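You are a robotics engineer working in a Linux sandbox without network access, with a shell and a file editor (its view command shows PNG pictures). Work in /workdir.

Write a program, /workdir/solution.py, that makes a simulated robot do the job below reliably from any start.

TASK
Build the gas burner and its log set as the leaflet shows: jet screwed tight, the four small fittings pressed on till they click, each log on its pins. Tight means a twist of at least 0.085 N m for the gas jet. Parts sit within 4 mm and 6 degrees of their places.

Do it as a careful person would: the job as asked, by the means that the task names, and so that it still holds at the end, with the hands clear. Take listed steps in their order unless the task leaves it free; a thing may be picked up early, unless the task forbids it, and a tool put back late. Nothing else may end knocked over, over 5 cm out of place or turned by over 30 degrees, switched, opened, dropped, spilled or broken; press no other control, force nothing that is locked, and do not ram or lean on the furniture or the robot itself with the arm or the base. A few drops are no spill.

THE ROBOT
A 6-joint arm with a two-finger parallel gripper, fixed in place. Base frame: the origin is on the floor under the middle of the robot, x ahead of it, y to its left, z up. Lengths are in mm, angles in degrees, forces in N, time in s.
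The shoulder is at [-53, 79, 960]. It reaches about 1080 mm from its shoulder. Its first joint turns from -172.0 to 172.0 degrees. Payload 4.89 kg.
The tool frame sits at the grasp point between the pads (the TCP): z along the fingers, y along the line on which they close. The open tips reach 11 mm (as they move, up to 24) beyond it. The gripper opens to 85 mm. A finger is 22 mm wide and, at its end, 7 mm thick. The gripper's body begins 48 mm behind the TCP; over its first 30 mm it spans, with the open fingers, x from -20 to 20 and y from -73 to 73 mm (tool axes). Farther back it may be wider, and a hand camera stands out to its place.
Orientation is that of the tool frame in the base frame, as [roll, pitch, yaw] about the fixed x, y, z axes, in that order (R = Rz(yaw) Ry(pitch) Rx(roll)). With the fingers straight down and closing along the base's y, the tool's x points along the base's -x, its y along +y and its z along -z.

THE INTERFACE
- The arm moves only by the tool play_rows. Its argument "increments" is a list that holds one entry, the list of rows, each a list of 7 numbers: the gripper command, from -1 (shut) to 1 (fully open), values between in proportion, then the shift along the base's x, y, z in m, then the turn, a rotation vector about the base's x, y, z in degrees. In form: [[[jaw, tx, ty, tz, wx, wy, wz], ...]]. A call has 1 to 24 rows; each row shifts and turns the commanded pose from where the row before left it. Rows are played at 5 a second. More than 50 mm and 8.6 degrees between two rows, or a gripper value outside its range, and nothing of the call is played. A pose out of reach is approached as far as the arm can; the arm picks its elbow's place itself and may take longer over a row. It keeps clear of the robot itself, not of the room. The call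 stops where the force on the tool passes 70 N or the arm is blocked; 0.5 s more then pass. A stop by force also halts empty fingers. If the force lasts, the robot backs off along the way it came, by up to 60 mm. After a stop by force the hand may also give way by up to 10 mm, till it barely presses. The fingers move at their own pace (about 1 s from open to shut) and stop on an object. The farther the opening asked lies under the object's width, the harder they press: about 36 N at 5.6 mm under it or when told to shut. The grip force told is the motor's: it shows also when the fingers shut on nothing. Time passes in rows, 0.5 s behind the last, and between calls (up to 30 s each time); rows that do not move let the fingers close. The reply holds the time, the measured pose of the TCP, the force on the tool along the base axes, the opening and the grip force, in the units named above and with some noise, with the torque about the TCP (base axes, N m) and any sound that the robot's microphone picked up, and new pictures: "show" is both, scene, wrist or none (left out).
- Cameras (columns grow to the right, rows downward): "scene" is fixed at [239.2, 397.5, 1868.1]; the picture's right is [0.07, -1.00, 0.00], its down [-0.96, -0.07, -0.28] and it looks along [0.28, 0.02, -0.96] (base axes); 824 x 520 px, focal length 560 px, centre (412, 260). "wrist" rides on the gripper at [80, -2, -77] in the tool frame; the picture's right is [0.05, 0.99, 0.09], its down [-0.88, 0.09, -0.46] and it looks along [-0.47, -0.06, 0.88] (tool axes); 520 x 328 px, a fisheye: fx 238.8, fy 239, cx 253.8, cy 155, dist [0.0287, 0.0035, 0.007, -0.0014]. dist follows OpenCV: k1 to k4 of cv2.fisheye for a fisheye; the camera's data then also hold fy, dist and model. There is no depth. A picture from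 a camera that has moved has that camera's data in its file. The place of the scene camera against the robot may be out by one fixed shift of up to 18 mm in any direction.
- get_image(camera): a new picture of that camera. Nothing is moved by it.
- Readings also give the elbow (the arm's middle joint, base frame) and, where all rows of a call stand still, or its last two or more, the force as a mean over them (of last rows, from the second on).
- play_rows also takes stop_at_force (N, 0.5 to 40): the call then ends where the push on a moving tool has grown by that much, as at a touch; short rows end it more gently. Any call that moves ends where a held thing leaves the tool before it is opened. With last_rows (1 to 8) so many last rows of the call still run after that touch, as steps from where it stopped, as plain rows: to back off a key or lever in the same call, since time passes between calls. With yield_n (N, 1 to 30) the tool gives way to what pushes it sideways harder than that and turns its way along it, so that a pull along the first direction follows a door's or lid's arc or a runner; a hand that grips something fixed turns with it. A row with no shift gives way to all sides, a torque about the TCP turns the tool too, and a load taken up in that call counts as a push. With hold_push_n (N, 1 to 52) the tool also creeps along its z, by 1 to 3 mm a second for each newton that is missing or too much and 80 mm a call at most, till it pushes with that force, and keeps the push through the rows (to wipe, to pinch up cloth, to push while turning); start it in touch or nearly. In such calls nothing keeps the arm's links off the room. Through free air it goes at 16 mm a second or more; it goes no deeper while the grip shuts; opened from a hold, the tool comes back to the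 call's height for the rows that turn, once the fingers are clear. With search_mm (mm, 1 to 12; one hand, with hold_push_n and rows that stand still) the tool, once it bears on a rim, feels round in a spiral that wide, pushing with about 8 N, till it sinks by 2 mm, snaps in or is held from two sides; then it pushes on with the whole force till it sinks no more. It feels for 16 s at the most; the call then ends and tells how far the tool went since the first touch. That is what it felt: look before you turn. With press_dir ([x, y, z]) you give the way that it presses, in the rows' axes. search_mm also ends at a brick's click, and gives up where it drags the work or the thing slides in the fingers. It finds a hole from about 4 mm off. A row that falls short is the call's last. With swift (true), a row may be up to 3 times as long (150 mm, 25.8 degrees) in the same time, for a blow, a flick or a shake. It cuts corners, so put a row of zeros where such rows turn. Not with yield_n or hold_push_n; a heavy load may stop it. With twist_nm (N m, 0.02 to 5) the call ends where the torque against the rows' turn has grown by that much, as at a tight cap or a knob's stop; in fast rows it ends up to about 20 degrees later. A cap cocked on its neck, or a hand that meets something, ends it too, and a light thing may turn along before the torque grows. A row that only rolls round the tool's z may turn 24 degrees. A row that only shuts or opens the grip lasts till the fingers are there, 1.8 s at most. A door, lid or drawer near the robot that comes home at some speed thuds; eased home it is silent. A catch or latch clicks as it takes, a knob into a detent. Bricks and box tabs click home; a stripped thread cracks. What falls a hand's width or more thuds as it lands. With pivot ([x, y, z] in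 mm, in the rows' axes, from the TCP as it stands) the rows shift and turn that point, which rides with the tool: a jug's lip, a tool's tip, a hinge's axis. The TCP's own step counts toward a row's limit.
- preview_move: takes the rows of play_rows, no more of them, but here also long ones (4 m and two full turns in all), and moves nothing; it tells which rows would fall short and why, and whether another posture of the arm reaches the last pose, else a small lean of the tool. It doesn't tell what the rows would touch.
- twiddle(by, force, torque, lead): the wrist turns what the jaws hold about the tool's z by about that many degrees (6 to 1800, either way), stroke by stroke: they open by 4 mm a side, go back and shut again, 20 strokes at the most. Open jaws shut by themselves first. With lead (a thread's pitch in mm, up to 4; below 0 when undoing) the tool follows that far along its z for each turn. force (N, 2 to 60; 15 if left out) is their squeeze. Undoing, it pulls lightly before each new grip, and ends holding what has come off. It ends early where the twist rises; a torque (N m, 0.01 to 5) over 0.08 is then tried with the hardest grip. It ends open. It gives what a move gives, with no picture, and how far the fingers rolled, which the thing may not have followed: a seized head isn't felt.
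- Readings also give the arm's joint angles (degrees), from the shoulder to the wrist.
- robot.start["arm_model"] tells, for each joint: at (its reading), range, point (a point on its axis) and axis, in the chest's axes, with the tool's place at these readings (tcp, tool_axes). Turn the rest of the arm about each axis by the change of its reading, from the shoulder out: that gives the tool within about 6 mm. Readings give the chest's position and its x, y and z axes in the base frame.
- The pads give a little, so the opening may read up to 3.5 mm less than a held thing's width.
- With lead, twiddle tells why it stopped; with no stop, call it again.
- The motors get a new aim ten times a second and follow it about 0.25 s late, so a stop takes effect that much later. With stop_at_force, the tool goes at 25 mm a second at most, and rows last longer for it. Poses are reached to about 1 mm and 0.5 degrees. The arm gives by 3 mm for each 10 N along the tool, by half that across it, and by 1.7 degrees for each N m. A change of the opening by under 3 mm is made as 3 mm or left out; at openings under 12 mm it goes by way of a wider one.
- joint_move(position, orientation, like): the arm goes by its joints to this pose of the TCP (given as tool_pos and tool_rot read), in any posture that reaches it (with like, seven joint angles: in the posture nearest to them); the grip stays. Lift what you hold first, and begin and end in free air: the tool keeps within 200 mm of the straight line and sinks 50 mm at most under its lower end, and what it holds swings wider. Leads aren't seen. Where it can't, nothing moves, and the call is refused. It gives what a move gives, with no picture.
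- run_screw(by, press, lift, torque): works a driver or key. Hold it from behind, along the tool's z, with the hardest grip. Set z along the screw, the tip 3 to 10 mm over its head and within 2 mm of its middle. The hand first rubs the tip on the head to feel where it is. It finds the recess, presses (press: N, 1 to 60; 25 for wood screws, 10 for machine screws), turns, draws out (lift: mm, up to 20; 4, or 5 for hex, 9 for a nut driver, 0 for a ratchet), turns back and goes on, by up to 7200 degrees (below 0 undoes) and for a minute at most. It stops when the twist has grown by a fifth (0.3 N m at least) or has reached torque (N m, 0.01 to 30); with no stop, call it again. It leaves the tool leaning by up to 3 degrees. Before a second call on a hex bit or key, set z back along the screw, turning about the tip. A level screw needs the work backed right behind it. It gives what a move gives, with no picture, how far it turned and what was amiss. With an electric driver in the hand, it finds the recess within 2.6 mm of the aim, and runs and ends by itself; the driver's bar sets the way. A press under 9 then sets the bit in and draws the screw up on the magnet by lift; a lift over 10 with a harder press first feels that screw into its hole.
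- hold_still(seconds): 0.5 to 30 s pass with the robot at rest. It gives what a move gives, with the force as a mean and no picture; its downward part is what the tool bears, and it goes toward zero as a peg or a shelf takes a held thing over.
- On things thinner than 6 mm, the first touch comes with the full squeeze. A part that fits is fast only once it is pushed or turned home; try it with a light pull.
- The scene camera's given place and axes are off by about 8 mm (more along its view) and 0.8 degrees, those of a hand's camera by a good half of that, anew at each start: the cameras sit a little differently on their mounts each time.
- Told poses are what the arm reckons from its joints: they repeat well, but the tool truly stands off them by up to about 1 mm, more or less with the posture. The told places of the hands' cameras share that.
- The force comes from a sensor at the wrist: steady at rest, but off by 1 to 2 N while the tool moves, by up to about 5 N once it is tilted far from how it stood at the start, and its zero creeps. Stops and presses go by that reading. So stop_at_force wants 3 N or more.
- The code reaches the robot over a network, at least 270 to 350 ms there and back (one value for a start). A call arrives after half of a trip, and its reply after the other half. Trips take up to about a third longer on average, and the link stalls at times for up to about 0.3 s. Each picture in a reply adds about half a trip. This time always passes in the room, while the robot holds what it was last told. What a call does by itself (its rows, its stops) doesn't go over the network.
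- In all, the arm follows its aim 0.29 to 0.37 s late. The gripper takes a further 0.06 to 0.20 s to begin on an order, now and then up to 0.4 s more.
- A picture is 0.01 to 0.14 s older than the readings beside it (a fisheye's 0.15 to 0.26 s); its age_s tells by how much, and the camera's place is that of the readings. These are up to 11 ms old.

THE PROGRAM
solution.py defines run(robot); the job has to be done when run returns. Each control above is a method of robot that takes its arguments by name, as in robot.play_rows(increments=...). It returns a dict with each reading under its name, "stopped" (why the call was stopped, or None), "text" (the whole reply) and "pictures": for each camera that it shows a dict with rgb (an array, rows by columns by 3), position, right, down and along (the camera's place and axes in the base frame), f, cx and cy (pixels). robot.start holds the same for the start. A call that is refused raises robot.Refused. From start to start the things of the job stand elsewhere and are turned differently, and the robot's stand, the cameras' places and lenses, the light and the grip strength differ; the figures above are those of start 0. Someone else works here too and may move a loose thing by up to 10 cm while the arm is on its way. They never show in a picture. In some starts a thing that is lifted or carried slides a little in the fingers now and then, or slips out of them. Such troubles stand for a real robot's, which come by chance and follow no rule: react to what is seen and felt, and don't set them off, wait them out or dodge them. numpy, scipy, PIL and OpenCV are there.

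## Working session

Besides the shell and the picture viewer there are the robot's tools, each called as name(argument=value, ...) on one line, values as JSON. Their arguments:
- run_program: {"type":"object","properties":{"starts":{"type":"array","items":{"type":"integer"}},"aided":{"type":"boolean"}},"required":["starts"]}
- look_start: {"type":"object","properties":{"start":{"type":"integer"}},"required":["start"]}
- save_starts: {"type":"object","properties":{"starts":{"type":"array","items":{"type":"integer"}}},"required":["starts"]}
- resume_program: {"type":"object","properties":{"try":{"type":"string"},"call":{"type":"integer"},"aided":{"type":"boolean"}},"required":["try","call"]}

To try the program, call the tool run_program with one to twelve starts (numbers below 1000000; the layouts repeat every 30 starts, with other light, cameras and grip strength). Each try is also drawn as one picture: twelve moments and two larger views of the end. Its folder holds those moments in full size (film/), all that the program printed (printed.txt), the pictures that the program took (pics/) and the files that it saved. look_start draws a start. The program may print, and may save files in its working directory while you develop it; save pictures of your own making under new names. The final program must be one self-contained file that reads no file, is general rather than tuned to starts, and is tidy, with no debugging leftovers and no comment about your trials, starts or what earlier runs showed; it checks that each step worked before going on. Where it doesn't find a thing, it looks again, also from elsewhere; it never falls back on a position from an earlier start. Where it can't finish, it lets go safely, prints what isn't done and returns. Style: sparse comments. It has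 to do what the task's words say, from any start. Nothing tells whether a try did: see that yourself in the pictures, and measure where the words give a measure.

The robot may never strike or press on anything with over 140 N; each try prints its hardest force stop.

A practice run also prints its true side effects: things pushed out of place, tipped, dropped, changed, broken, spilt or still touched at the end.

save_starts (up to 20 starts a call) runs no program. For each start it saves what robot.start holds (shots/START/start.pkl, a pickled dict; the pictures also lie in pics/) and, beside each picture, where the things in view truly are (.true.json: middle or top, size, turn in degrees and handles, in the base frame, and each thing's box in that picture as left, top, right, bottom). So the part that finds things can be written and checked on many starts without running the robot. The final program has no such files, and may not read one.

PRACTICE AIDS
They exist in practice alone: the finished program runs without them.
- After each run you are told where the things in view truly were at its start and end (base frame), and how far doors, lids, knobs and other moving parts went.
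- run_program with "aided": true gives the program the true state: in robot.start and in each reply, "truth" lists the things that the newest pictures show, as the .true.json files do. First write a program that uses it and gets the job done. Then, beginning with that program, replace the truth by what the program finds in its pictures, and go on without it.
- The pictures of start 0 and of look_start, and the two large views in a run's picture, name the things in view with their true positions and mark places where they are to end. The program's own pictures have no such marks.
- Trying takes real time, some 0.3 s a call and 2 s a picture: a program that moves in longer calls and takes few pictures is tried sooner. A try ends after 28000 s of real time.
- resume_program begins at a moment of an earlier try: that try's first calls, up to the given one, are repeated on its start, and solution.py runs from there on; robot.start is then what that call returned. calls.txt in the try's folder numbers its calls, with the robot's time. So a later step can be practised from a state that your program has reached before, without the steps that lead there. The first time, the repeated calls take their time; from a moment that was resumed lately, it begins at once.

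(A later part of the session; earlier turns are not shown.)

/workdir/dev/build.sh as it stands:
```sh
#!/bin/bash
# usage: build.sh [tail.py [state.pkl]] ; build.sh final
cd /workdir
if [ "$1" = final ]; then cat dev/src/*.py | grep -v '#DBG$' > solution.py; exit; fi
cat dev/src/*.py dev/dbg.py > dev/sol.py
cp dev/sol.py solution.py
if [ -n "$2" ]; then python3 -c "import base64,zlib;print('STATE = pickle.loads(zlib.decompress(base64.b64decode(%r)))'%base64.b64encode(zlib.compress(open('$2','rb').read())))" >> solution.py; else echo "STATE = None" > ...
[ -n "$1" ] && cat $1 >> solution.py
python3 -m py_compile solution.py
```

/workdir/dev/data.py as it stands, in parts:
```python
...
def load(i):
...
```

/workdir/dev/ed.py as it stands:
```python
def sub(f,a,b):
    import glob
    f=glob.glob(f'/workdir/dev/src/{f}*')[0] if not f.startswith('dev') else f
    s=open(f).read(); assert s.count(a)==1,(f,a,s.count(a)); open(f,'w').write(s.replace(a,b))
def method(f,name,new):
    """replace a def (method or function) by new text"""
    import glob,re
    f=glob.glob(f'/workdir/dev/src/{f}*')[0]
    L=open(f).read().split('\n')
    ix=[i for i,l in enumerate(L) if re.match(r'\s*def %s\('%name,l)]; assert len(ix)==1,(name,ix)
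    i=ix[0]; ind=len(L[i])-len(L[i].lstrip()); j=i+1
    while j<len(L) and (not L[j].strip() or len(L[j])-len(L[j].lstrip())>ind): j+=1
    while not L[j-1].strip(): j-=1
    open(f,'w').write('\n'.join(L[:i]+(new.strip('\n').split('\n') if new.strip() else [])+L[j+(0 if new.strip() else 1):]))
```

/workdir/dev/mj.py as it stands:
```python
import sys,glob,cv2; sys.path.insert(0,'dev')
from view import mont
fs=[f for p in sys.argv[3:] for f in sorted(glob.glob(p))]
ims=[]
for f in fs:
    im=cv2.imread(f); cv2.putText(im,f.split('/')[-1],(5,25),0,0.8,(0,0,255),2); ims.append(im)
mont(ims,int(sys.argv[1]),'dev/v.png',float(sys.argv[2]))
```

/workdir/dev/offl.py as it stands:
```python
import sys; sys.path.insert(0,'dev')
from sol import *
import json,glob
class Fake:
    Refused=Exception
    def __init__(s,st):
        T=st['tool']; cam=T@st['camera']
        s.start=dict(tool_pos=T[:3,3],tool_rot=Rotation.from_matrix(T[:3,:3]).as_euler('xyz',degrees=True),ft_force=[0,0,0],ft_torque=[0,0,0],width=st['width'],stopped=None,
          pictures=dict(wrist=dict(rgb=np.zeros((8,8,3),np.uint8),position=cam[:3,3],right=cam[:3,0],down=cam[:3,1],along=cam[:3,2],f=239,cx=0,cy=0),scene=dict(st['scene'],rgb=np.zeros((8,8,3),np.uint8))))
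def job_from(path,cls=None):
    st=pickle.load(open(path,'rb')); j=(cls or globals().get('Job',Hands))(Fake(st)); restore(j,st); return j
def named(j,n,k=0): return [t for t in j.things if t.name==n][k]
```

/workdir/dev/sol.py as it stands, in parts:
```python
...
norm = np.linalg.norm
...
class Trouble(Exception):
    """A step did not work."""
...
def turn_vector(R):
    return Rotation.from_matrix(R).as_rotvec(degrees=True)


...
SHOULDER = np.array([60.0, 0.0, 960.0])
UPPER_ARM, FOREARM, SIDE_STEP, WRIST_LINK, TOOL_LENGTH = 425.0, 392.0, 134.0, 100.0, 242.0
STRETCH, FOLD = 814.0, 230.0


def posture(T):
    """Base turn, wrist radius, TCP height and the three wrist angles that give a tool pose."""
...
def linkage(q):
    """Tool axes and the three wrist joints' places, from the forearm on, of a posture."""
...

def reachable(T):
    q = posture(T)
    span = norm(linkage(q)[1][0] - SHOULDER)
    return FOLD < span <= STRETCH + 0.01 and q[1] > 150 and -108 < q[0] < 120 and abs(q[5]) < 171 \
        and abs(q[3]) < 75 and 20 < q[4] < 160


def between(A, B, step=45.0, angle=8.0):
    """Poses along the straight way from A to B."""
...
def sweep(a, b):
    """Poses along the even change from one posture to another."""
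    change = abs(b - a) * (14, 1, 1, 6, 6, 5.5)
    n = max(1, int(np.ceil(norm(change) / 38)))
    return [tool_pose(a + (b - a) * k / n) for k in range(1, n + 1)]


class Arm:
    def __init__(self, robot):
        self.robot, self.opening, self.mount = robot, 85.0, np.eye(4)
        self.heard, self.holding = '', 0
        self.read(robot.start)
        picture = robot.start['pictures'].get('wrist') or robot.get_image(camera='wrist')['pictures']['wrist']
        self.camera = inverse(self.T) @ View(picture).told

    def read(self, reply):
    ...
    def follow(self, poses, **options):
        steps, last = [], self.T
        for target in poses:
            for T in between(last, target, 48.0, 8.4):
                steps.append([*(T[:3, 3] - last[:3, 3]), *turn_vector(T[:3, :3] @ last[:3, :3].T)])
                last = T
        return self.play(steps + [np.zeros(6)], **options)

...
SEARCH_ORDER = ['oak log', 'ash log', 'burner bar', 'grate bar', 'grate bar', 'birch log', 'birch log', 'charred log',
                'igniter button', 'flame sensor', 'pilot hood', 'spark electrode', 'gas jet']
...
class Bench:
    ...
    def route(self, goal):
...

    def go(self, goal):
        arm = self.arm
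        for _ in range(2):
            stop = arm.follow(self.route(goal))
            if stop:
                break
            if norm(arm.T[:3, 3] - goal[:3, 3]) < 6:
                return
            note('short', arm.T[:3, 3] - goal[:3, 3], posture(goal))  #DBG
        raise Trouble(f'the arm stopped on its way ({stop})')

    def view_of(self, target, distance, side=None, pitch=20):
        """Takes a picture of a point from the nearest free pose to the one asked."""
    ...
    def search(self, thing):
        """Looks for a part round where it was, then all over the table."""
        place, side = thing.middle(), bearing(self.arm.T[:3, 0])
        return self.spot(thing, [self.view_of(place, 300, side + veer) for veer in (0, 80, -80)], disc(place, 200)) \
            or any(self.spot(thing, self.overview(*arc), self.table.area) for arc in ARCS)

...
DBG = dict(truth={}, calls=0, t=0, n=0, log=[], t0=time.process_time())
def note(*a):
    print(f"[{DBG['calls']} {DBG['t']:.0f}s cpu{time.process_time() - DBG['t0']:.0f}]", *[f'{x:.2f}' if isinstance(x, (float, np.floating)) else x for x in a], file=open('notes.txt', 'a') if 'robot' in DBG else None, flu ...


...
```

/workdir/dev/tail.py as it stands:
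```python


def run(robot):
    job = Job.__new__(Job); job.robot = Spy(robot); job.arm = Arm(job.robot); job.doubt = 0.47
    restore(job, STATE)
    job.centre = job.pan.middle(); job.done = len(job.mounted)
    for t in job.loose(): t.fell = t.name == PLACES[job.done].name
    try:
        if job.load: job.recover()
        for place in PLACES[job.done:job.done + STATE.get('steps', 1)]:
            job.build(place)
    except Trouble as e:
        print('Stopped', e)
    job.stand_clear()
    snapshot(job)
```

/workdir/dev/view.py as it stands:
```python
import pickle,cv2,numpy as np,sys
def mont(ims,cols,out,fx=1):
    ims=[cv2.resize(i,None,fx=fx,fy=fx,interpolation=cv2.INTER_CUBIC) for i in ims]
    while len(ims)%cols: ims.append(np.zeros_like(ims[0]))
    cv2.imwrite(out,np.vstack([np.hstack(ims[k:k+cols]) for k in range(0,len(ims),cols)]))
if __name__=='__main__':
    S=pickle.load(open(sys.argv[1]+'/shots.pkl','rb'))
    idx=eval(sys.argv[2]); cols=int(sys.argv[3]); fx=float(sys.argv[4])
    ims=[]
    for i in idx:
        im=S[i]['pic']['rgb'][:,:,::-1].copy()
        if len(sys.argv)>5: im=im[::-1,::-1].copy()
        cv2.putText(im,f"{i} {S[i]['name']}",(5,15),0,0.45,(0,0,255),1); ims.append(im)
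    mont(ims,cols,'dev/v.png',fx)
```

```bash
cd /workdir; dev/sum.sh 055 | cut -c1-420; cut -c1-160 runs/055_start215/notes.txt | head -30; grep -n "ash" runs/055_start212/notes.txt | cut -c1-150 | head -12
```

```text
== 055_start212 ga bu pi sp f fl ig gr gr (spot@395 0.27) (spot@402 0.29) (spot@416 0.0) (spot@430 0.0) (spot@444 0.0)
   [444 ash log the ash log is not to be seen] (spot@449 0.35) (spot@456 0.33) (spot@470 0.0) (spot@484 0.0) (spot@498 0.0)
   [498 ash log the ash log is not to be seen] (spot@503 0.28) (spot@510 0.34) (spot@524 0.0) (spot@538 0.0) (spot@552 0.0)
   [552 ash log the ash log is not to be seen] (spot@557 0.3) (spot@564 0.35) (spot@578 0.0) (spot@592 0.0) (spot@606 0.0)
   [606 ash log the ash log is not to be seen] (spot@611 0.31) (spot@618 0.35) (spot@632 0.36) (spot@635 0.27) (spot@642 0.29) (spot@656 0.0) (spot@670 0.0) (spot@684 0.0)
   [684 ash log the ash log is not to be seen] (spot@689 0.33) (spot@696 0.31) (spot@710 0.0) (spot@724 0.0) (spot@738 0.0)
   [738 ash log the ash log is not to be seen]
== 055_start214 ga f bu f pi f sp f fl ig gr gr as oa f bi bi (last@488 0.00) (spot@490 0.0) <512  {'heard': 'thud'} [0.3, 0.1, -1.3] 42.80>
   [517 DROPPED charred log off [-1.6  1.  19.8] yaw 29.0 tilt 0]
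== 055_start215 <30  {'out of reach, approached as far as the arm can': "row 5> (short@30) <31  {'out of reach, approached as far as the arm can': "row 1> (short@31)
   [31 gas jet the arm stopped on its way (None)] <34  {'out of reach, approached as far as the arm can': "row 4> (short@34) <35  {'out of reach, approached as far as the arm can': "row 1> (short@35)
   [35 gas jet the arm stopped on its way (None)] <38  {'out of reach, approached as far as the arm can': "row 6> (short@38) <39  {'out of reach, approached as far as the arm can': "row 1> (short@39)
   [39 gas jet the arm stopped on its way (None)] <42  {'out of reach, approached as far as the arm can': "row 6> (short@42) <43  {'out of reach, approached as far as the arm can': "row 1> (short@43)
   [43 gas jet the arm stopped on its way (None)] <46  {'out of reach, approached as far as the arm can': "row 4> (short@46) <47  {'out of reach, approached as far as the arm can': "row 1> (short@47)
   [47 gas jet the arm stopped on its way (None)] <50  {'out of reach, approached as far as the arm can': "row 4> (short@50) <51  {'out of reach, approached as far as the arm can': "row 1> (short@51)
   [51 gas jet the arm stopped on its way (None)]
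== 055_start216 ga f bu f pi sp (meas@239 0.37) fl ig gr
   [340 DROPPED grate bar off [-7.8  2.5 28.2] yaw -38.0 tilt 0]
== 055_start217 ga bu f pi sp fl ig
   [294 DROPPED grate bar off [-5.5 21.  24.2] yaw 72.0 tilt 9]
== 055_start218 ga f bu f pi f sp f fl ig gr gr (spot@388 0.45) (spot@395 0.49) (spot@398 0.45) as oa bi
   [504 DROPPED birch log off [-0.4 -0.1 -4.2] yaw 21.0 tilt 1]
== 055_start219 ga bu
   [103 in the way grate bar] f pi sp f fl ig gr.49 gr.54 as oa bi
   [464 DROPPED birch log off [ -5.8  -0.8 -15.3] yaw 78.0 tilt 47]
== 055_start220 f ga f bu pi sp fl ig gr gr as oa (spot@384 0.47) (spot@395 0.47) RAKE@395 bi
   [446 DROPPED birch log off [  0.5  -0.3 -14.1] yaw -2.0 tilt 1]
== 055_start221 (meas@43 0.48) ga f
   [101 DROPPED burner bar off [ 20.7 -14.6  32.6] yaw -121.0 tilt 180]
== 055_start222 f (last@37 0.00) (spot@39 0.0) ga bu pi f sp f fl ig (meas@341 0.49) (meas@344 0.38) gr.45 gr.54 f (meas@386 0.5) gr.48 (spot@396 0.51) as oa
   [477 DROPPED birch log off [ 2.6  1.2 20. ] yaw -84.0 tilt 9]
== 055_start223 ga bu pi f sp fl <246 stopped in row 5: the held thing left the tool; the comman>
   [246 igniter button the part slipped out of the fingers] (spot@250 0.0) f ig gr.51 gr as oa bi <455  {'heard': 'thud'} [-0.2, 0.5, -1.7] 42.90>
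   [460 DROPPED birch log off [  0.    0.4 -96.1] yaw -134.0 tilt 0]
== 055_start224 ga f bu pi sp fl ig gr gr as oa bi bi
   [444 DROPPED charred log off [ 17.7 102.8 144. ] yaw 58.0 tilt 129]
[27 60s cpu5] pan [ 574.93 -166.84  746.57] 0.86 mount [-1.24 -0.44  5.6 ] [-0.3   0.07 -0.1 ]
[27 60s cpu8] oak log 0.78 off [-0.8  0.8  0.2] yaw -51.0 tilt 0
[27 60s cpu9] ash log 0.69 off [-0.1  0.7  0.2] yaw -38.0 tilt 0
[27 60s cpu13] burner bar 0.94 off [-0.5  0.  -0.8] yaw 146.0 tilt 2
[27 60s cpu14] grate bar 0.75 off [-0.3 -0.4  0.3] yaw -124.0 tilt 0
[27 60s cpu15] grate bar 0.67 off [-0.2  0.3  0.3] yaw -114.0 tilt 0
[27 60s cpu15] birch log 1.03 off [-0.5  0.3  0.7] yaw 73.0 tilt 0
[27 60s cpu16] birch log 0.79 off [-0.1  0.2  0.7] yaw -47.0 tilt 0
[27 60s cpu17] charred log 1.18 off [-0.  -0.4  0.7] yaw -74.0 tilt 0
[27 60s cpu17] igniter button 1.16 off [-0.4  0.3  0.2] yaw 127.0 tilt 0
[27 60s cpu19] flame sensor 0.98 off [-0.2 -0.4  0.3] yaw -141.0 tilt 101
[27 60s cpu20] pilot hood 0.99 off [-0.7  0.4  0.1] yaw -44.0 tilt 89
[27 60s cpu22] spark electrode 1.02 off [-0.1  0.  -0.1] yaw -58.0 tilt 90
[27 60s cpu22] gas jet 1.06 off [-0.7  0.6  0.1] yaw 139.0 tilt 0
[27 60s cpu23] wooden rest 0.51 off [-1.1 -0.7  0.6] yaw -139.0 tilt 0
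[30 94s cpu23]    > play_rows  {'out of reach, approached as far as the arm can': "row 5 (row 5: the arm would meet the robot's body; short by 35.0 mm and 0.0 d
[30 94s cpu23] short [ 0.21  0.66 37.22] [-106.04  228.11  816.08   12.45   74.22  129.09]
[31 95s cpu23]    > play_rows  {'out of reach, approached as far as the arm can': "row 1 (row 1: the arm would meet the robot's body; short by 12.0 mm and 0.0 d
[31 95s cpu23] short [ 0.21  0.56 37.12] [-106.04  228.11  816.08   12.45   74.22  129.09]
[31 95s cpu23] TROUBLE gas jet the arm stopped on its way (None)
[34 100s cpu23]    > play_rows  {'out of reach, approached as far as the arm can': "row 4 (row 4: the arm would meet the robot's body; short by 3.0 mm and 0.0 d
[34 100s cpu23] short [-0.49 -0.32 37.52] [-106.09  228.36  816.08   12.39   74.17  128.84]
[35 102s cpu23]    > play_rows  {'out of reach, approached as far as the arm can': "row 1 (row 1: the arm would meet the robot's body; short by 13.0 mm and 0.0 
[35 102s cpu23] short [-0.49 -0.32 37.62] [-106.09  228.36  816.08   12.39   74.17  128.84]
[35 102s cpu23] TROUBLE gas jet the arm stopped on its way (None)
[38 108s cpu23]    > play_rows  {'out of reach, approached as far as the arm can': "row 6 (row 6: the arm would meet the robot's body; short by 29.0 mm and 0.0 
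[38 108s cpu23] short [ 0.11  0.08 28.72] [-106.09  228.36  816.08   12.39   74.17  128.84]
[39 109s cpu23]    > play_rows  {'out of reach, approached as far as the arm can': "row 1 (row 1: the arm would meet the robot's body; short by 14.0 mm and 0.0 
[39 109s cpu23] short [ 0.11 -0.02 27.72] [-106.09  228.36  816.08   12.39   74.17  128.84]
[39 109s cpu23] TROUBLE gas jet the arm stopped on its way (None)
3:[27 56s cpu10] ash log 0.30 off [0.  0.  1.4] yaw 136.0 tilt 0
4:[42 91s cpu13] ash log 0.31 off [-0.4 -0.3  1.4] yaw 136.0 tilt 0
5:[56 121s cpu15] ash log 0.31 off [-0.3 -0.2  1.4] yaw 136.0 tilt 0
231:[393 878s cpu73] ash log 0.32 off [ 0.3 -0.9  1.4] yaw 140.0 tilt 0
232:[395 884s cpu74] spot ash log 0.27 off [-0.  -0.8  1.4] yaw 140.0 tilt 0
233:[402 901s cpu75] spot ash log 0.29 off [ 0.3 -1.1  1.4] yaw 140.0 tilt 0
234:[416 930s cpu77] spot ash log 0 None
235:[430 958s cpu79] spot ash log 0 None
236:[444 987s cpu82] spot ash log 0 None
237:[444 987s cpu82] TROUBLE ash log the ash log is not to be seen
238:[449 1003s cpu82] spot ash log 0.35 off [ 1.  -1.   1.4] yaw 140.0 tilt 0
239:[456 1020s cpu84] spot ash log 0.33 off [ 0.8 -0.2  1.4] yaw 140.0 tilt 0
```

```bash
cd /workdir; python3 dev/mj.py 2 0.7 runs/055_start212/d0395_spot.jpg runs/055_start218/d0388_spot.jpg runs/055_start220/d0384_spot.jpg runs/055_start222/d0396_spot.jpg; cp dev/v.png dev/v1.png; grep -h "out of reach" runs/0[345]*/notes.txt | grep -v "215" | sed 's/.*(row [0-9]*: //' | cut -c1-40 | sort | uniq -c; grep -l "out of reach" runs/0[345]*/notes.txt; grep -h " short " runs/0[34]*/notes.txt runs/05[0-4]*/notes.txt | grep -v reach | cut -c1-150 | head; python3 - <<'EOF'
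import pickle
log=pickle.load(open('runs/055_start215/log.pkl','rb'))
for c,n,k,r in log:
    if c in (31,47): print(r['text'][:1200].split('truth')[0])
EOF
```

```text
      3 joint 3 at its end (1 is at the shoulder
      2 joint 6 at its end (1 is at the shoulder
     13 the arm would meet the robot's body; sho
runs/033_start2/notes.txt
runs/039_start62/notes.txt
runs/042_start107/notes.txt
runs/055_start215/notes.txt
[428 961s cpu2] short -0.30
[442 991s cpu2] short 9.89
[455 1020s cpu3] short 6.63
[466 1047s cpu3] short 2.43
[480 1085s cpu4] short 0.62
[493 1118s cpu5] short -2.55
[507 1154s cpu5] short 0.27
[188 480s cpu38] short [-4.21  2.68  5.11] [ 51.3  580.48 868.89  -3.15  70.24  80.75]
time_s: 94.9
tool_pos: [148.3, -416.0, 853.2]
tool_rot: [180.0, -20.1, -53.2]
ft_force: [1.3, 0.1, -1.5]
ft_torque: [-0.06, 0.13, -0.05]
width: 85.2
gripper_force: 0.0
joint angles: [-106.1, 1.3, 0.0, 145.0, 158.7, 74.1, 128.8]
elbow: [64.1, -11.0, 1385.0]
out of reach, approached as far as the arm can: row 1 (row 1: the arm would meet the robot's body; short by 12.0 mm and 0.0 degrees)
joints allow a turn about the tool's z of: [0.0, -300.0]
chest position: [0.1, -0.1, 960.0]
chest axes: [[1.0, 0.0, 0.0], [0.0, 1.0, 0.0], [0.0, 0.0, 1.0]]
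time_s: 123.0
tool_pos: [147.9, -417.2, 860.6]
tool_rot: [179.7, -20.0, -53.0]
ft_force: [0.6, -0.2, -1.2]
ft_torque: [-0.03, 0.03, -0.03]
width: 85.2
gripper_force: 0.0
joint angles: [-106.0, 0.0, 0.0, 144.3, 156.9, 74.4, 128.8]
elbow: [67.0, -1.9, 1385.0]
out of reach, approached as far as the arm can: row 1 (row 1: the arm would meet the robot's body; short by 15.0 mm and 0.0 degrees)
joints allow a turn about the tool's z of: [0.0, -300.0]
chest position: [0.1, -0.1, 960.0]
chest axes: [[1.0, 0.0, 0.0], [0.0, 1.0, 0.0], [0.0, 0.0, 1.0]]
```

View /workdir/dev/v1.png

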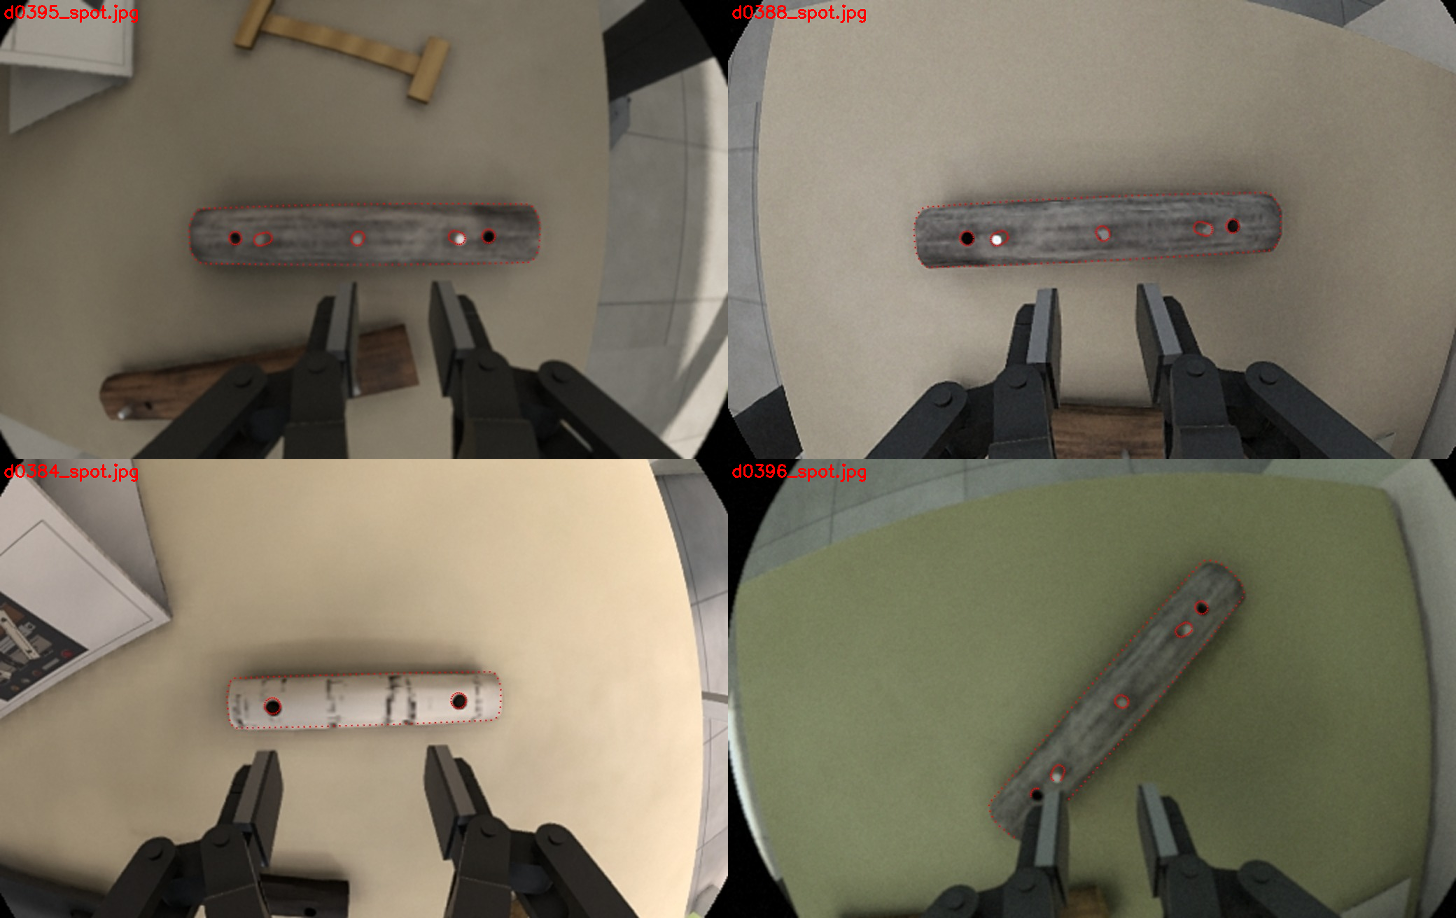

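View /workdir/runs/055_start215/film.png

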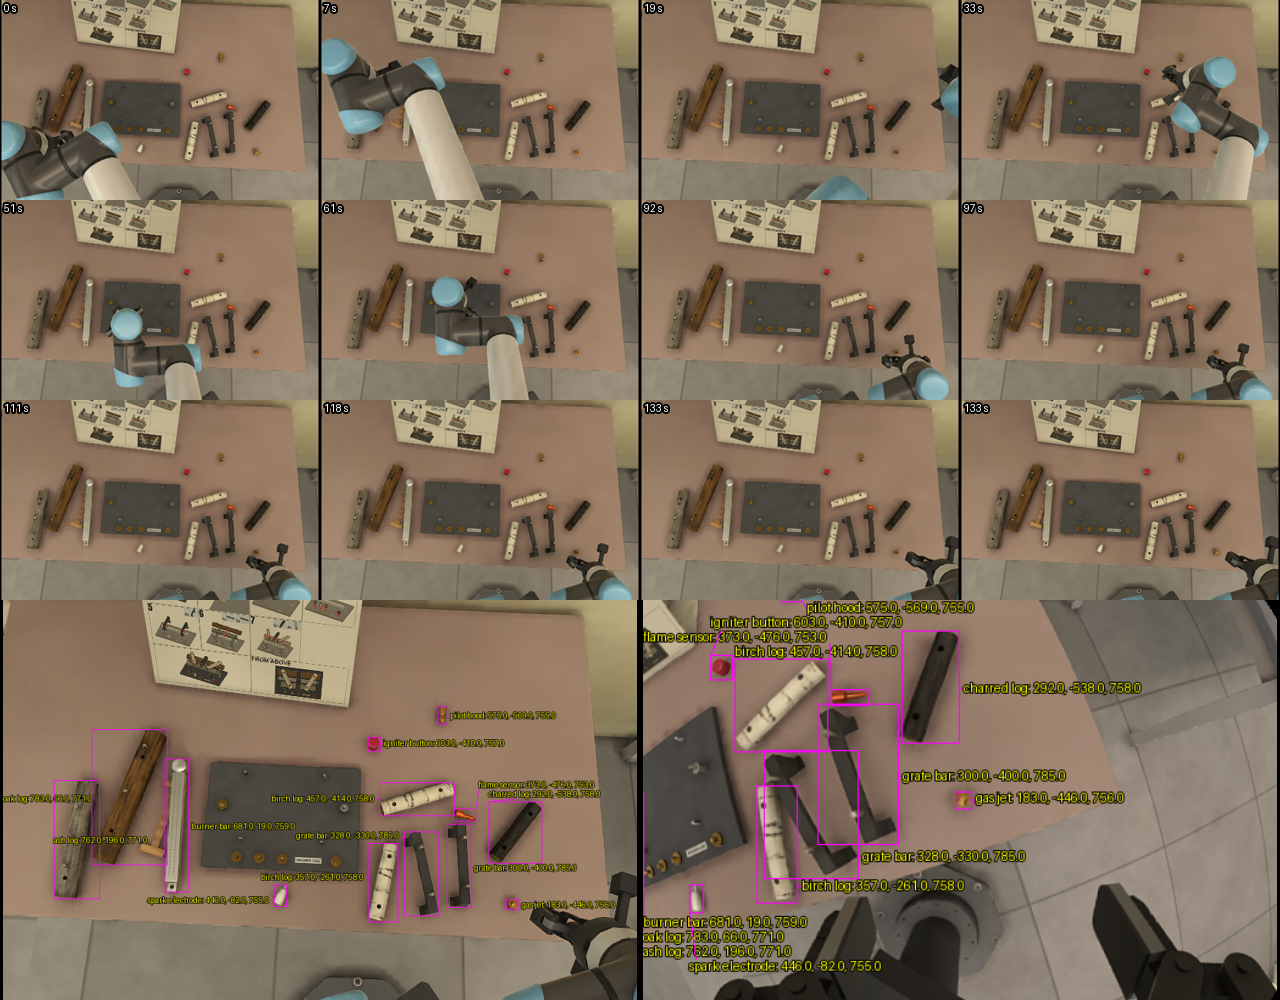

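```bash
cd /workdir; cat > dev/ex6.py <<'EOF'


def run(robot):
    import re
    arm = Arm(robot); out = []
    for base in (-107, -90, -60, 0, 60, 90, 118):
        arm.follow(sweep(posture(arm.T), np.array([base, 450, 1060, 0, 90, 0.])))
        q0 = posture(arm.T)
        for h, lift, sway, spin in itertools.product((765, 850, 1000), (-40, 0, 40), (50, 90, 130), (-160, -80, 0, 80, 160)):
            q = np.array([base, 380., h, lift, sway, spin])
            qs = [q0 + (q - q0) * k / 4 for k in range(1, 5)] + [q - (0, 12 * k, 0, 0, 0, 0) for k in range(1, 21)]
            rows, last = [], arm.T
            for T in map(tool_pose, qs):
                rows.append([1.0, *map(float, (T[:3, 3] - last[:3, 3]) / 1000), *map(float, turn_vector(T[:3, :3] @ last[:3, :3].T))]); last = T
            r = robot.preview_move(increments=[rows])
            out.append((qs, r['text']))
    pickle.dump(out, open('fold.pkl', 'wb'))
    print(out[0][1][:700])
EOF
dev/build.sh dev/ex6.py
```

```text
(no output)
```

run_program(starts=[215], aided=true)

```text
start 215: the program ran to its end; ended at 334 s after 953 calls; force stops 0; side effects: none; picture: runs/056_start215/film.png
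truly, at the start (base frame, mm): burner bar middle [681.0, 19.0, 759.0], turned 146.0 degrees; grate bar middle [328.0, -330.0, 785.0], turned -114.0 degrees; grate bar middle [300.0, -400.0, 785.0], turned -124.0 degrees; oak log middle [783.0, 66.0, 771.0], turned -51.0 degrees; ash log middle [762.0, 196.0, 771.0], turned -38.0 degrees; birch log middle [357.0, -261.0, 758.0], turned -47.0 degrees; charred log middle [292.0, -538.0, 758.0], turned -74.0 degrees; birch log middle [457.0, -414.0, 758.0], turned 73.0 degrees; gas jet middle [183.0, -446.0, 756.0], turned 139.0 degrees; pilot hood middle [575.0, -569.0, 755.0], turned -44.0 degrees; spark electrode middle [446.0, -82.0, 755.0], turned -58.0 degrees; flame sensor middle [373.0, -476.0, 753.0], turned -141.0 degrees; igniter button middle [603.0, -410.0, 757.0], turned 127.0 degrees; wooden rest middle [708.0, 32.0, 750.0], turned -139.0 degrees; burner pan middle [576.0, -167.0, 771.0], turned -126.0 degrees
truly, at the end (base frame, mm): burner bar middle [681.0, 19.0, 759.0], turned 146.0 degrees; grate bar middle [328.0, -330.0, 785.0], turned -114.0 degrees; grate bar middle [300.0, -400.0, 785.0], turned -124.0 degrees; oak log middle [783.0, 66.0, 771.0], turned -51.0 degrees; ash log middle [762.0, 196.0, 771.0], turned -38.0 degrees; birch log middle [357.0, -261.0, 758.0], turned -47.0 degrees; charred log middle [292.0, -538.0, 758.0], turned -74.0 degrees; birch log middle [457.0, -414.0, 758.0], turned 73.0 degrees; gas jet middle [183.0, -446.0, 756.0], turned 139.0 degrees; pilot hood middle [575.0, -569.0, 755.0], turned -44.0 degrees; spark electrode middle [446.0, -82.0, 755.0], turned -58.0 degrees; flame sensor middle [373.0, -476.0, 753.0], turned -141.0 degrees; igniter button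 middle [603.0, -410.0, 757.0], turned 127.0 degrees
would fall short: row 16, 17, 18, 19, 20, 21, 22, 23, 24 (row 16: the arm would meet the robot's body; short by 9.0 mm and 0.0 degrees; no clear posture reaches the last pose from here; it does with the tool turned by [-7.0, 12.0, -4.0] degrees about the base axes)
```

save_starts(starts=[300,301,302,303,304,305,306,307,308,309,310,311,312,313,314,315,316,317,318,319])

```text
shots/300: start.pkl, pics/000_scene.true.json, pics/000_wrist.true.json
shots/301: start.pkl, pics/000_scene.true.json, pics/000_wrist.true.json
shots/302: start.pkl, pics/000_scene.true.json, pics/000_wrist.true.json
shots/303: start.pkl, pics/000_scene.true.json, pics/000_wrist.true.json
shots/304: start.pkl, pics/000_scene.true.json, pics/000_wrist.true.json
shots/305: start.pkl, pics/000_scene.true.json, pics/000_wrist.true.json
shots/306: start.pkl, pics/000_scene.true.json, pics/000_wrist.true.json
shots/307: start.pkl, pics/000_scene.true.json, pics/000_wrist.true.json
shots/308: start.pkl, pics/000_scene.true.json, pics/000_wrist.true.json
shots/309: start.pkl, pics/000_scene.true.json, pics/000_wrist.true.json
shots/310: start.pkl, pics/000_scene.true.json, pics/000_wrist.true.json
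shots/311: start.pkl, pics/000_scene.true.json, pics/000_wrist.true.json
shots/312: start.pkl, pics/000_scene.true.json, pics/000_wrist.true.json
shots/313: start.pkl, pics/000_scene.true.json, pics/000_wrist.true.json
shots/314: start.pkl, pics/000_scene.true.json, pics/000_wrist.true.json
shots/315: start.pkl, pics/000_scene.true.json, pics/000_wrist.true.json
shots/316: start.pkl, pics/000_scene.true.json, pics/000_wrist.true.json
shots/317: start.pkl, pics/000_scene.true.json, pics/000_wrist.true.json
shots/318: start.pkl, pics/000_scene.true.json, pics/000_wrist.true.json
shots/319: start.pkl, pics/000_scene.true.json, pics/000_wrist.true.json
```

```bash
cd /workdir; cat > dev/t_fold.py <<'EOF'
from offl import *
import re,collections
out=pickle.load(open('runs/056_start215/fold.pkl','rb'))
D=collections.defaultdict(list)
for qs,t in out:
    m=re.search(r'\(row (\d+): ([^;]*)',t)
    q=qs[int(m.group(1))-1] if m else qs[-1]; e=qs[-1]
    why='-' if not m else 'b' if 'body' in m.group(2) else 'j' if 'joint' in m.group(2) else '?'
    D[(e[2],e[3],e[4]),e[0]].append((q[1],why,norm(linkage(q)[1][0]-SHOULDER),linkage(q)[1][0][2]))
for k in sorted({k for k,b in D}):
    print(*[int(x) for x in k],'z%.0f'%D[k,0][0][3],' | '.join('%.0f-%.0f%s'%(min(x[0] for x in D[k,b]),max(x[0] for x in D[k,b]),max(D[k,b])[1]) for b in (-107,-90,-60,0,60,90,118)))
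EOF
python3 dev/t_fold.py
```

```text
765 -40 50 z971 236-236b | 140-140b | 140-140b | 140-140b | 140-140b | 140-176b | 140-140b
765 -40 90 z1015 272-308b | 140-308b | 140-152b | 176-224b | 176-200b | 212-248b | 248-296b
765 -40 130 z971 284-308b | 272-296b | 260-320b | 152-188b | 200-248b | 188-212b | 212-248b
765 0 50 z950 224-236b | 140-140b | 140-140b | 140-140b | 140-140b | 140-140b | 140-140b
765 0 90 z1007 248-248b | 140-140b | 140-140- | 140-140- | 140-140- | 140-140- | 140-140-
765 0 130 z950 224-236b | 140-188b | 140-188b | 140-140b | 140-140b | 140-140b | 140-140b
765 40 50 z843 272-272b | 260-260b | 272-272b | 164-164b | 200-200b | 176-176b | 212-212b
765 40 90 z886 212-212b | 140-152b | 152-152b | 140-152b | 152-152b | 140-152b | 152-152b
765 40 130 z843 272-272b | 260-260b | 272-272b | 164-164b | 200-200b | 176-176b | 212-212b
850 -40 50 z1056 260-260b | 140-140- | 140-140- | 140-140- | 140-140- | 140-140b | 212-212b
850 -40 90 z1100 272-272b | 152-188b | 140-188b | 152-188b | 164-188b | 200-200b | 272-272b
850 -40 130 z1056 260-260b | 152-176b | 152-176b | 152-176b | 152-176b | 152-176b | 212-212b
850 0 50 z1035 248-260b | 140-140- | 140-140- | 140-140- | 140-140- | 140-140- | 176-176b
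850 0 90 z1092 260-272b | 140-140- | 140-140- | 140-140- | 152-152b | 188-188b | 260-260b
850 0 130 z1035 248-248b | 140-140- | 140-140- | 140-140- | 140-140- | 140-140- | 176-176b
850 40 50 z928 224-224b | 140-140b | 140-140b | 140-140b | 140-140b | 140-140b | 140-140b
850 40 90 z971 236-236b | 140-140b | 140-140b | 140-140b | 140-140b | 140-140b | 140-140b
850 40 130 z928 224-224b | 140-140b | 140-140b | 140-140b | 140-140b | 140-140b | 140-140b
1000 -40 50 z1206 284-284b | 140-140- | 140-140- | 140-140- | 236-236b | 272-272b | 344-356b
1000 -40 90 z1250 284-284b | 152-176b | 152-176b | 152-176b | 248-248b | 296-296b | 368-368b
1000 -40 130 z1206 284-284b | 140-152b | 140-152b | 140-152b | 236-236b | 272-272b | 344-356b
1000 0 50 z1185 284-284b | 140-140- | 140-140- | 140-140- | 224-224b | 260-260b | 332-344b
1000 0 90 z1242 284-284b | 140-140- | 140-140- | 140-140- | 248-248b | 284-284b | 368-368b
1000 0 130 z1185 272-284b | 140-140- | 140-140- | 140-140- | 224-224b | 260-260b | 332-344b
1000 40 50 z1078 260-260b | 140-140- | 140-140- | 140-140- | 140-140b | 176-176b | 248-248b
1000 40 90 z1121 272-272b | 140-140- | 140-140- | 140-140- | 176-176b | 212-212b | 296-296b
1000 40 130 z1078 260-260b | 140-140- | 140-140- | 140-140- | 140-140b | 176-176b | 248-248b
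```

```bash
cd /workdir; cat > /tmp/e.py <<'EOF'
import sys; sys.path.insert(0,'/workdir/dev')
from ed import *
sub('05','''STRETCH, FOLD = 814.0, 230.0
''','''STRETCH, FOLD = 814.0, 230.0
# Postures of which the arm has fallen short.
BARRED = []
''')
method('05','reachable','''
def reachable(T):
    q = posture(T)
    base, radius, _, lift, sway, spin = q
    return FOLD < norm(linkage(q)[1][0] - SHOULDER) <= STRETCH + 0.01 and radius > max(150, 3 * abs(base) - 30) \\
        and -108 < base < 120 and abs(lift) < 75 and 20 < sway < 160 and abs(spin) < 171 \\
        and all(norm((q - other) / (15, 40, 80, 25, 30, 90)) > 1 for other in BARRED)
''')
sub('05','''        self.heard, self.holding = '', 0
''','''        self.heard, self.holding = '', 0
        BARRED.clear()
''')
method('07','go','''
    def go(self, goal):
        arm = self.arm
        for _ in range(2):
            if stop := arm.follow(self.route(goal)):
                raise Trouble(f'the arm {stop}')
            if norm(arm.T[:3, 3] - goal[:3, 3]) < 6:
                return
            note('short', arm.T[:3, 3] - goal[:3, 3], posture(goal))  #DBG
        BARRED.append(posture(goal))
        raise Trouble('the arm fell short of a pose')
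''')
EOF
python3 /tmp/e.py; dev/build.sh; cat dev/t_find.py; ls shots | wc -l; python3 - <<'EOF'
import cv2,numpy as np,glob
fs=sorted(glob.glob('shots/3??/pics/000_scene.png'))
ims=[cv2.putText(cv2.resize(cv2.imread(f),(280,176)),f.split('/')[1],(3,15),0,0.6,(0,0,255),2) for f in fs]
cv2.imwrite('dev/v.png',np.vstack([np.hstack(ims[k:k+5]) for k in range(0,20,5)]))
EOF
```

```text
from data import *
import time
ORDER=['leaflet','oak log','ash log','burner bar','grate bar','grate bar','birch log','birch log','charred log','igniter button','flame sensor','pilot hood','spark electrode','gas jet','wooden rest']
for i in eval(sys.argv[1]):
    d=calibrated(i); t0=time.time()
    pan=[t for t in d['things'] if t.name=='burner pan'][0]
    pal=Palette(pan.T,d['views']); known=[pan]; table=Table(pan.T,d['views'],pal); o=f'{i}: {np.round(cv2.minAreaRect(table.area)[1])}'
    for n in ORDER:
        t,w=find(n,d['views'],pal,d['table'],table.area,known) if n!='leaflet' else find_leaflet(pan,d['views'],pal,table)
        tr=[x for x in d['things'] if x.name==n]
        if t is None: o+=f' {n[:5]} NONE'; continue
        known.append(t)
        if not tr: o+=f' {n[:5]} {w:.2f}?'; continue
        x=min(tr,key=lambda x:norm(x.middle()-t.middle()))
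        e=norm((x.middle()-t.middle())[:2]); ax=2 if n in LIES else 0
        a=angle_between(x.T[:3,ax],t.T[:3,ax]); a=min(a,180-a) if n not in LIES and n not in('burner bar','leaflet') else a
        o+=f' {n[:5]} {w:.2f}'+(f' [{e:.0f}mm {a:.0f}deg]' if e>2.5 or a>(8 if n in LIES else 2) else '')
    print(o,round(time.time()-t0),flush=True)
50
```

View /workdir/dev/v.png

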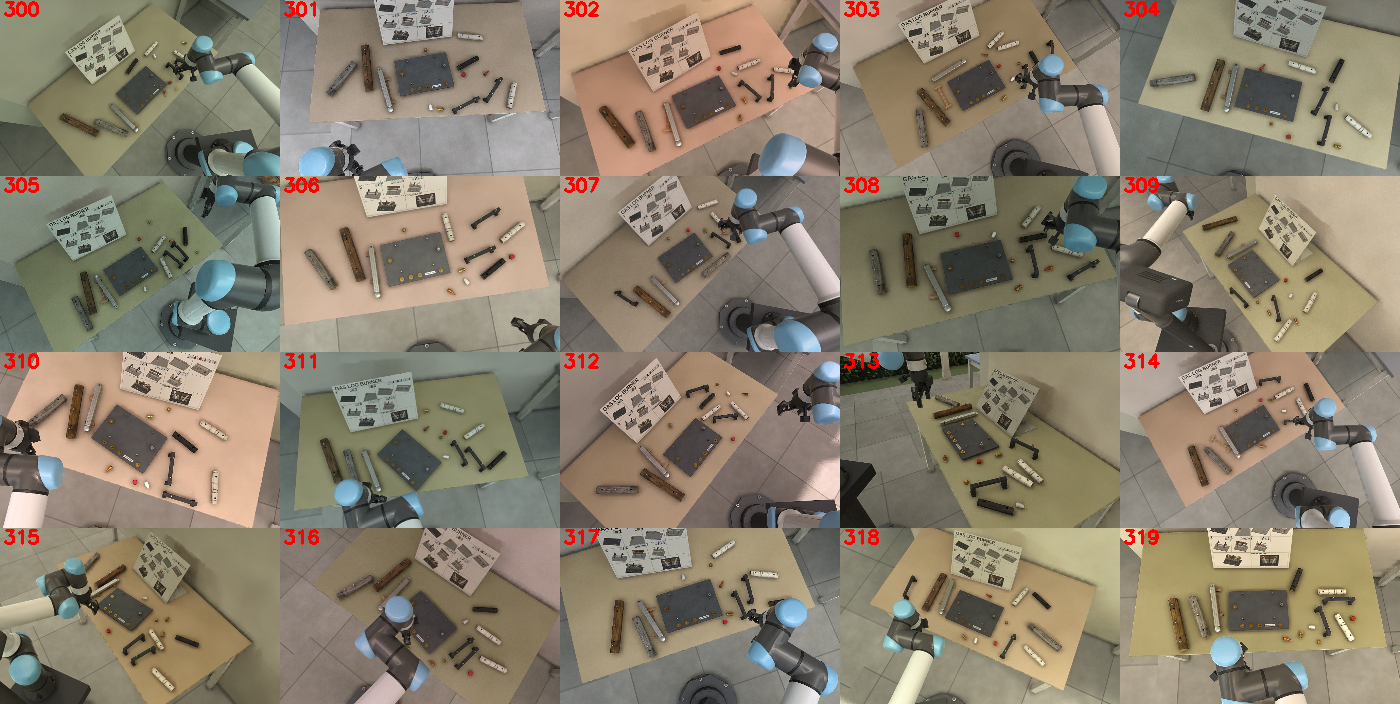

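```bash
cd /workdir; cat > dev/t_col.py <<'EOF'
from kv import *
import re
rows=[];seen=set()
for d in sorted(glob.glob('runs/0[345]*_start*'),reverse=True):
    s=d.split('start')[1]
    ss=sorted(glob.glob(d+'/s0*.pkl'))
    try: N=open(d+'/notes.txt').read()
    except: continue
    if s in seen or not ss or '] pan ' not in N: continue
    seen.add(s)
    st=pickle.load(open(ss[0],'rb'))
    w={}
    for n,x in re.findall(r'\] (\w+ \w+) ([\d.]+) off',N): w[n]=min(w.get(n,9),float(x))
    rows.append((s,st['palette']['table'][1:],w))
names=list(dict.fromkeys(SEARCH_ORDER))
print(len(rows),[n[:5] for n in names])
A=np.array([r[1] for r in rows]); print(A.min(0),A.max(0),A.mean(0),A.std(0))
for s,t,w in sorted(rows,key=lambda r:min(r[2].get(n,9) for n in names))[:16]: print(s,t,' '.join('%.2f'%w.get(n,-1) for n in names))
EOF
python3 dev/t_col.py
```

```text
89 ['oak l', 'ash l', 'burne', 'grate', 'birch', 'charr', 'ignit', 'flame', 'pilot', 'spark', 'gas j']
[0.02 0.07] [0.19 0.43] [0.1  0.21] [0.04 0.07]
212 [0.07 0.14] 0.76 0.30 0.91 0.93 0.86 1.08 1.03 0.96 0.93 0.77 1.30
54 [0.09 0.15] 0.88 0.51 0.86 1.03 0.32 1.21 1.00 1.14 1.05 0.82 1.13
218 [0.07 0.13] 0.76 0.37 0.92 0.93 0.95 1.19 1.00 1.16 0.85 0.93 1.11
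164 [0.08 0.14] 0.69 0.40 0.87 0.99 0.69 1.23 0.57 1.13 1.03 0.84 1.19
172 [0.09 0.15] 0.82 0.43 1.10 0.74 0.60 1.26 0.97 1.12 1.12 0.94 1.01
100 [0.14 0.13] 0.72 0.49 1.08 0.64 0.77 1.19 1.13 1.17 1.11 1.04 0.79
62 [0.09 0.13] 0.76 0.53 0.96 0.90 0.94 0.90 1.02 1.12 0.78 0.76 1.20
15 [0.12 0.13] 0.70 0.53 1.02 0.97 0.81 1.21 1.15 1.11 0.93 0.95 1.15
196 [0.12 0.16] 0.54 0.58 0.99 0.83 0.80 0.90 0.66 0.92 1.08 0.81 1.00
57 [0.08 0.18] 0.83 0.54 1.08 0.78 0.94 1.11 1.10 0.88 1.00 0.81 1.14
175 [0.06 0.17] 0.80 0.55 0.97 0.91 0.82 1.16 1.18 0.98 1.16 0.90 1.18
103 [0.09 0.14] 0.83 0.55 1.06 0.94 0.70 1.13 1.17 1.04 1.23 0.66 1.14
219 [0.12 0.31] 0.85 0.85 1.00 0.56 1.05 0.98 1.08 1.12 1.25 1.06 1.15
69 [0.11 0.19] 0.80 0.74 1.03 0.56 1.07 1.18 1.11 1.07 1.16 0.95 1.15
222 [0.02 0.25] 0.78 0.57 0.92 0.77 0.99 1.00 1.08 0.90 1.04 0.92 0.92
199 [0.13 0.09] 0.77 0.61 0.97 0.74 0.59 0.96 1.07 1.21 0.74 0.79 1.07
```

save_starts(starts=[320,321,322,323,324,325,326,327,328,329,330,331,332,333,334,335,336,337,338,339])

```text
shots/320: start.pkl, pics/000_scene.true.json, pics/000_wrist.true.json
shots/321: start.pkl, pics/000_scene.true.json, pics/000_wrist.true.json
shots/322: start.pkl, pics/000_scene.true.json, pics/000_wrist.true.json
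shots/323: start.pkl, pics/000_scene.true.json, pics/000_wrist.true.json
shots/324: start.pkl, pics/000_scene.true.json, pics/000_wrist.true.json
shots/325: start.pkl, pics/000_scene.true.json, pics/000_wrist.true.json
shots/326: start.pkl, pics/000_scene.true.json, pics/000_wrist.true.json
shots/327: start.pkl, pics/000_scene.true.json, pics/000_wrist.true.json
shots/328: start.pkl, pics/000_scene.true.json, pics/000_wrist.true.json
shots/329: start.pkl, pics/000_scene.true.json, pics/000_wrist.true.json
shots/330: start.pkl, pics/000_scene.true.json, pics/000_wrist.true.json
shots/331: start.pkl, pics/000_scene.true.json, pics/000_wrist.true.json
shots/332: start.pkl, pics/000_scene.true.json, pics/000_wrist.true.json
shots/333: start.pkl, pics/000_scene.true.json, pics/000_wrist.true.json
shots/334: start.pkl, pics/000_scene.true.json, pics/000_wrist.true.json
shots/335: start.pkl, pics/000_scene.true.json, pics/000_wrist.true.json
shots/336: start.pkl, pics/000_scene.true.json, pics/000_wrist.true.json
shots/337: start.pkl, pics/000_scene.true.json, pics/000_wrist.true.json
shots/338: start.pkl, pics/000_scene.true.json, pics/000_wrist.true.json
shots/339: start.pkl, pics/000_scene.true.json, pics/000_wrist.true.json
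```

save_starts(starts=[340,341,342,343,344,345,346,347,348,349,350,351,352,353,354,355,356,357,358,359])

```text
shots/340: start.pkl, pics/000_scene.true.json, pics/000_wrist.true.json
shots/341: start.pkl, pics/000_scene.true.json, pics/000_wrist.true.json
shots/342: start.pkl, pics/000_scene.true.json, pics/000_wrist.true.json
shots/343: start.pkl, pics/000_scene.true.json, pics/000_wrist.true.json
shots/344: start.pkl, pics/000_scene.true.json, pics/000_wrist.true.json
shots/345: start.pkl, pics/000_scene.true.json, pics/000_wrist.true.json
shots/346: start.pkl, pics/000_scene.true.json, pics/000_wrist.true.json
shots/347: start.pkl, pics/000_scene.true.json, pics/000_wrist.true.json
shots/348: start.pkl, pics/000_scene.true.json, pics/000_wrist.true.json
shots/349: start.pkl, pics/000_scene.true.json, pics/000_wrist.true.json
shots/350: start.pkl, pics/000_scene.true.json, pics/000_wrist.true.json
shots/351: start.pkl, pics/000_scene.true.json, pics/000_wrist.true.json
shots/352: start.pkl, pics/000_scene.true.json, pics/000_wrist.true.json
shots/353: start.pkl, pics/000_scene.true.json, pics/000_wrist.true.json
shots/354: start.pkl, pics/000_scene.true.json, pics/000_wrist.true.json
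shots/355: start.pkl, pics/000_scene.true.json, pics/000_wrist.true.json
shots/356: start.pkl, pics/000_scene.true.json, pics/000_wrist.true.json
shots/357: start.pkl, pics/000_scene.true.json, pics/000_wrist.true.json
shots/358: start.pkl, pics/000_scene.true.json, pics/000_wrist.true.json
shots/359: start.pkl, pics/000_scene.true.json, pics/000_wrist.true.json
```

save_starts(starts=[360,361,362,363,364,365,366,367,368,369,370,371,372,373,374,375,376,377,378,379])

```text
shots/360: start.pkl, pics/000_scene.true.json, pics/000_wrist.true.json
shots/361: start.pkl, pics/000_scene.true.json, pics/000_wrist.true.json
shots/362: start.pkl, pics/000_scene.true.json, pics/000_wrist.true.json
shots/363: start.pkl, pics/000_scene.true.json, pics/000_wrist.true.json
shots/364: start.pkl, pics/000_scene.true.json, pics/000_wrist.true.json
shots/365: start.pkl, pics/000_scene.true.json, pics/000_wrist.true.json
shots/366: start.pkl, pics/000_scene.true.json, pics/000_wrist.true.json
shots/367: start.pkl, pics/000_scene.true.json, pics/000_wrist.true.json
shots/368: start.pkl, pics/000_scene.true.json, pics/000_wrist.true.json
shots/369: start.pkl, pics/000_scene.true.json, pics/000_wrist.true.json
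shots/370: start.pkl, pics/000_scene.true.json, pics/000_wrist.true.json
shots/371: start.pkl, pics/000_scene.true.json, pics/000_wrist.true.json
shots/372: start.pkl, pics/000_scene.true.json, pics/000_wrist.true.json
shots/373: start.pkl, pics/000_scene.true.json, pics/000_wrist.true.json
shots/374: start.pkl, pics/000_scene.true.json, pics/000_wrist.true.json
shots/375: start.pkl, pics/000_scene.true.json, pics/000_wrist.true.json
shots/376: start.pkl, pics/000_scene.true.json, pics/000_wrist.true.json
shots/377: start.pkl, pics/000_scene.true.json, pics/000_wrist.true.json
shots/378: start.pkl, pics/000_scene.true.json, pics/000_wrist.true.json
shots/379: start.pkl, pics/000_scene.true.json, pics/000_wrist.true.json
```

save_starts(starts=[380,381,382,383,384,385,386,387,388,389,390,391,392,393,394,395,396,397,398,399])

```text
shots/380: start.pkl, pics/000_scene.true.json, pics/000_wrist.true.json
shots/381: start.pkl, pics/000_scene.true.json, pics/000_wrist.true.json
shots/382: start.pkl, pics/000_scene.true.json, pics/000_wrist.true.json
shots/383: start.pkl, pics/000_scene.true.json, pics/000_wrist.true.json
shots/384: start.pkl, pics/000_scene.true.json, pics/000_wrist.true.json
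shots/385: start.pkl, pics/000_scene.true.json, pics/000_wrist.true.json
shots/386: start.pkl, pics/000_scene.true.json, pics/000_wrist.true.json
shots/387: start.pkl, pics/000_scene.true.json, pics/000_wrist.true.json
shots/388: start.pkl, pics/000_scene.true.json, pics/000_wrist.true.json
shots/389: start.pkl, pics/000_scene.true.json, pics/000_wrist.true.json
shots/390: start.pkl, pics/000_scene.true.json, pics/000_wrist.true.json
shots/391: start.pkl, pics/000_scene.true.json, pics/000_wrist.true.json
shots/392: start.pkl, pics/000_scene.true.json, pics/000_wrist.true.json
shots/393: start.pkl, 
shots/394: start.pkl, pics/000_scene.true.json, pics/000_wrist.true.json
shots/395: start.pkl, pics/000_scene.true.json, pics/000_wrist.true.json
shots/396: start.pkl, pics/000_scene.true.json, pics/000_wrist.true.json
shots/397: start.pkl, pics/000_scene.true.json, pics/000_wrist.true.json
shots/398: start.pkl, pics/000_scene.true.json, pics/000_wrist.true.json
shots/399: start.pkl, pics/000_scene.true.json, pics/000_wrist.true.json
```

save_starts(starts=[400,401,402,403,404,405,406,407,408,409,410,411,412,413,414,415,416,212,218,220])

```text
shots/400: start.pkl, pics/000_scene.true.json, pics/000_wrist.true.json
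shots/401: start.pkl, pics/000_scene.true.json, pics/000_wrist.true.json
shots/402: start.pkl, pics/000_scene.true.json, pics/000_wrist.true.json
shots/403: start.pkl, pics/000_scene.true.json, pics/000_wrist.true.json
shots/404: start.pkl, pics/000_scene.true.json, pics/000_wrist.true.json
shots/405: start.pkl, pics/000_scene.true.json, pics/000_wrist.true.json
shots/406: start.pkl, pics/000_scene.true.json, pics/000_wrist.true.json
shots/407: start.pkl, pics/000_scene.true.json, pics/000_wrist.true.json
shots/408: start.pkl, pics/000_scene.true.json, pics/000_wrist.true.json
shots/409: start.pkl, pics/000_scene.true.json, pics/000_wrist.true.json
shots/410: start.pkl, pics/000_scene.true.json, pics/000_wrist.true.json
shots/411: start.pkl, pics/000_scene.true.json, pics/000_wrist.true.json
shots/412: start.pkl, pics/000_scene.true.json, pics/000_wrist.true.json
shots/413: start.pkl, pics/000_scene.true.json, pics/000_wrist.true.json
shots/414: start.pkl, pics/000_scene.true.json, pics/000_wrist.true.json
shots/415: start.pkl, pics/000_scene.true.json, pics/000_wrist.true.json
shots/416: start.pkl, pics/000_scene.true.json, pics/000_wrist.true.json
shots/212: start.pkl, pics/000_scene.true.json, pics/000_wrist.true.json
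shots/218: start.pkl, pics/000_scene.true.json, pics/000_wrist.true.json
shots/220: start.pkl, pics/000_scene.true.json, pics/000_wrist.true.json
```

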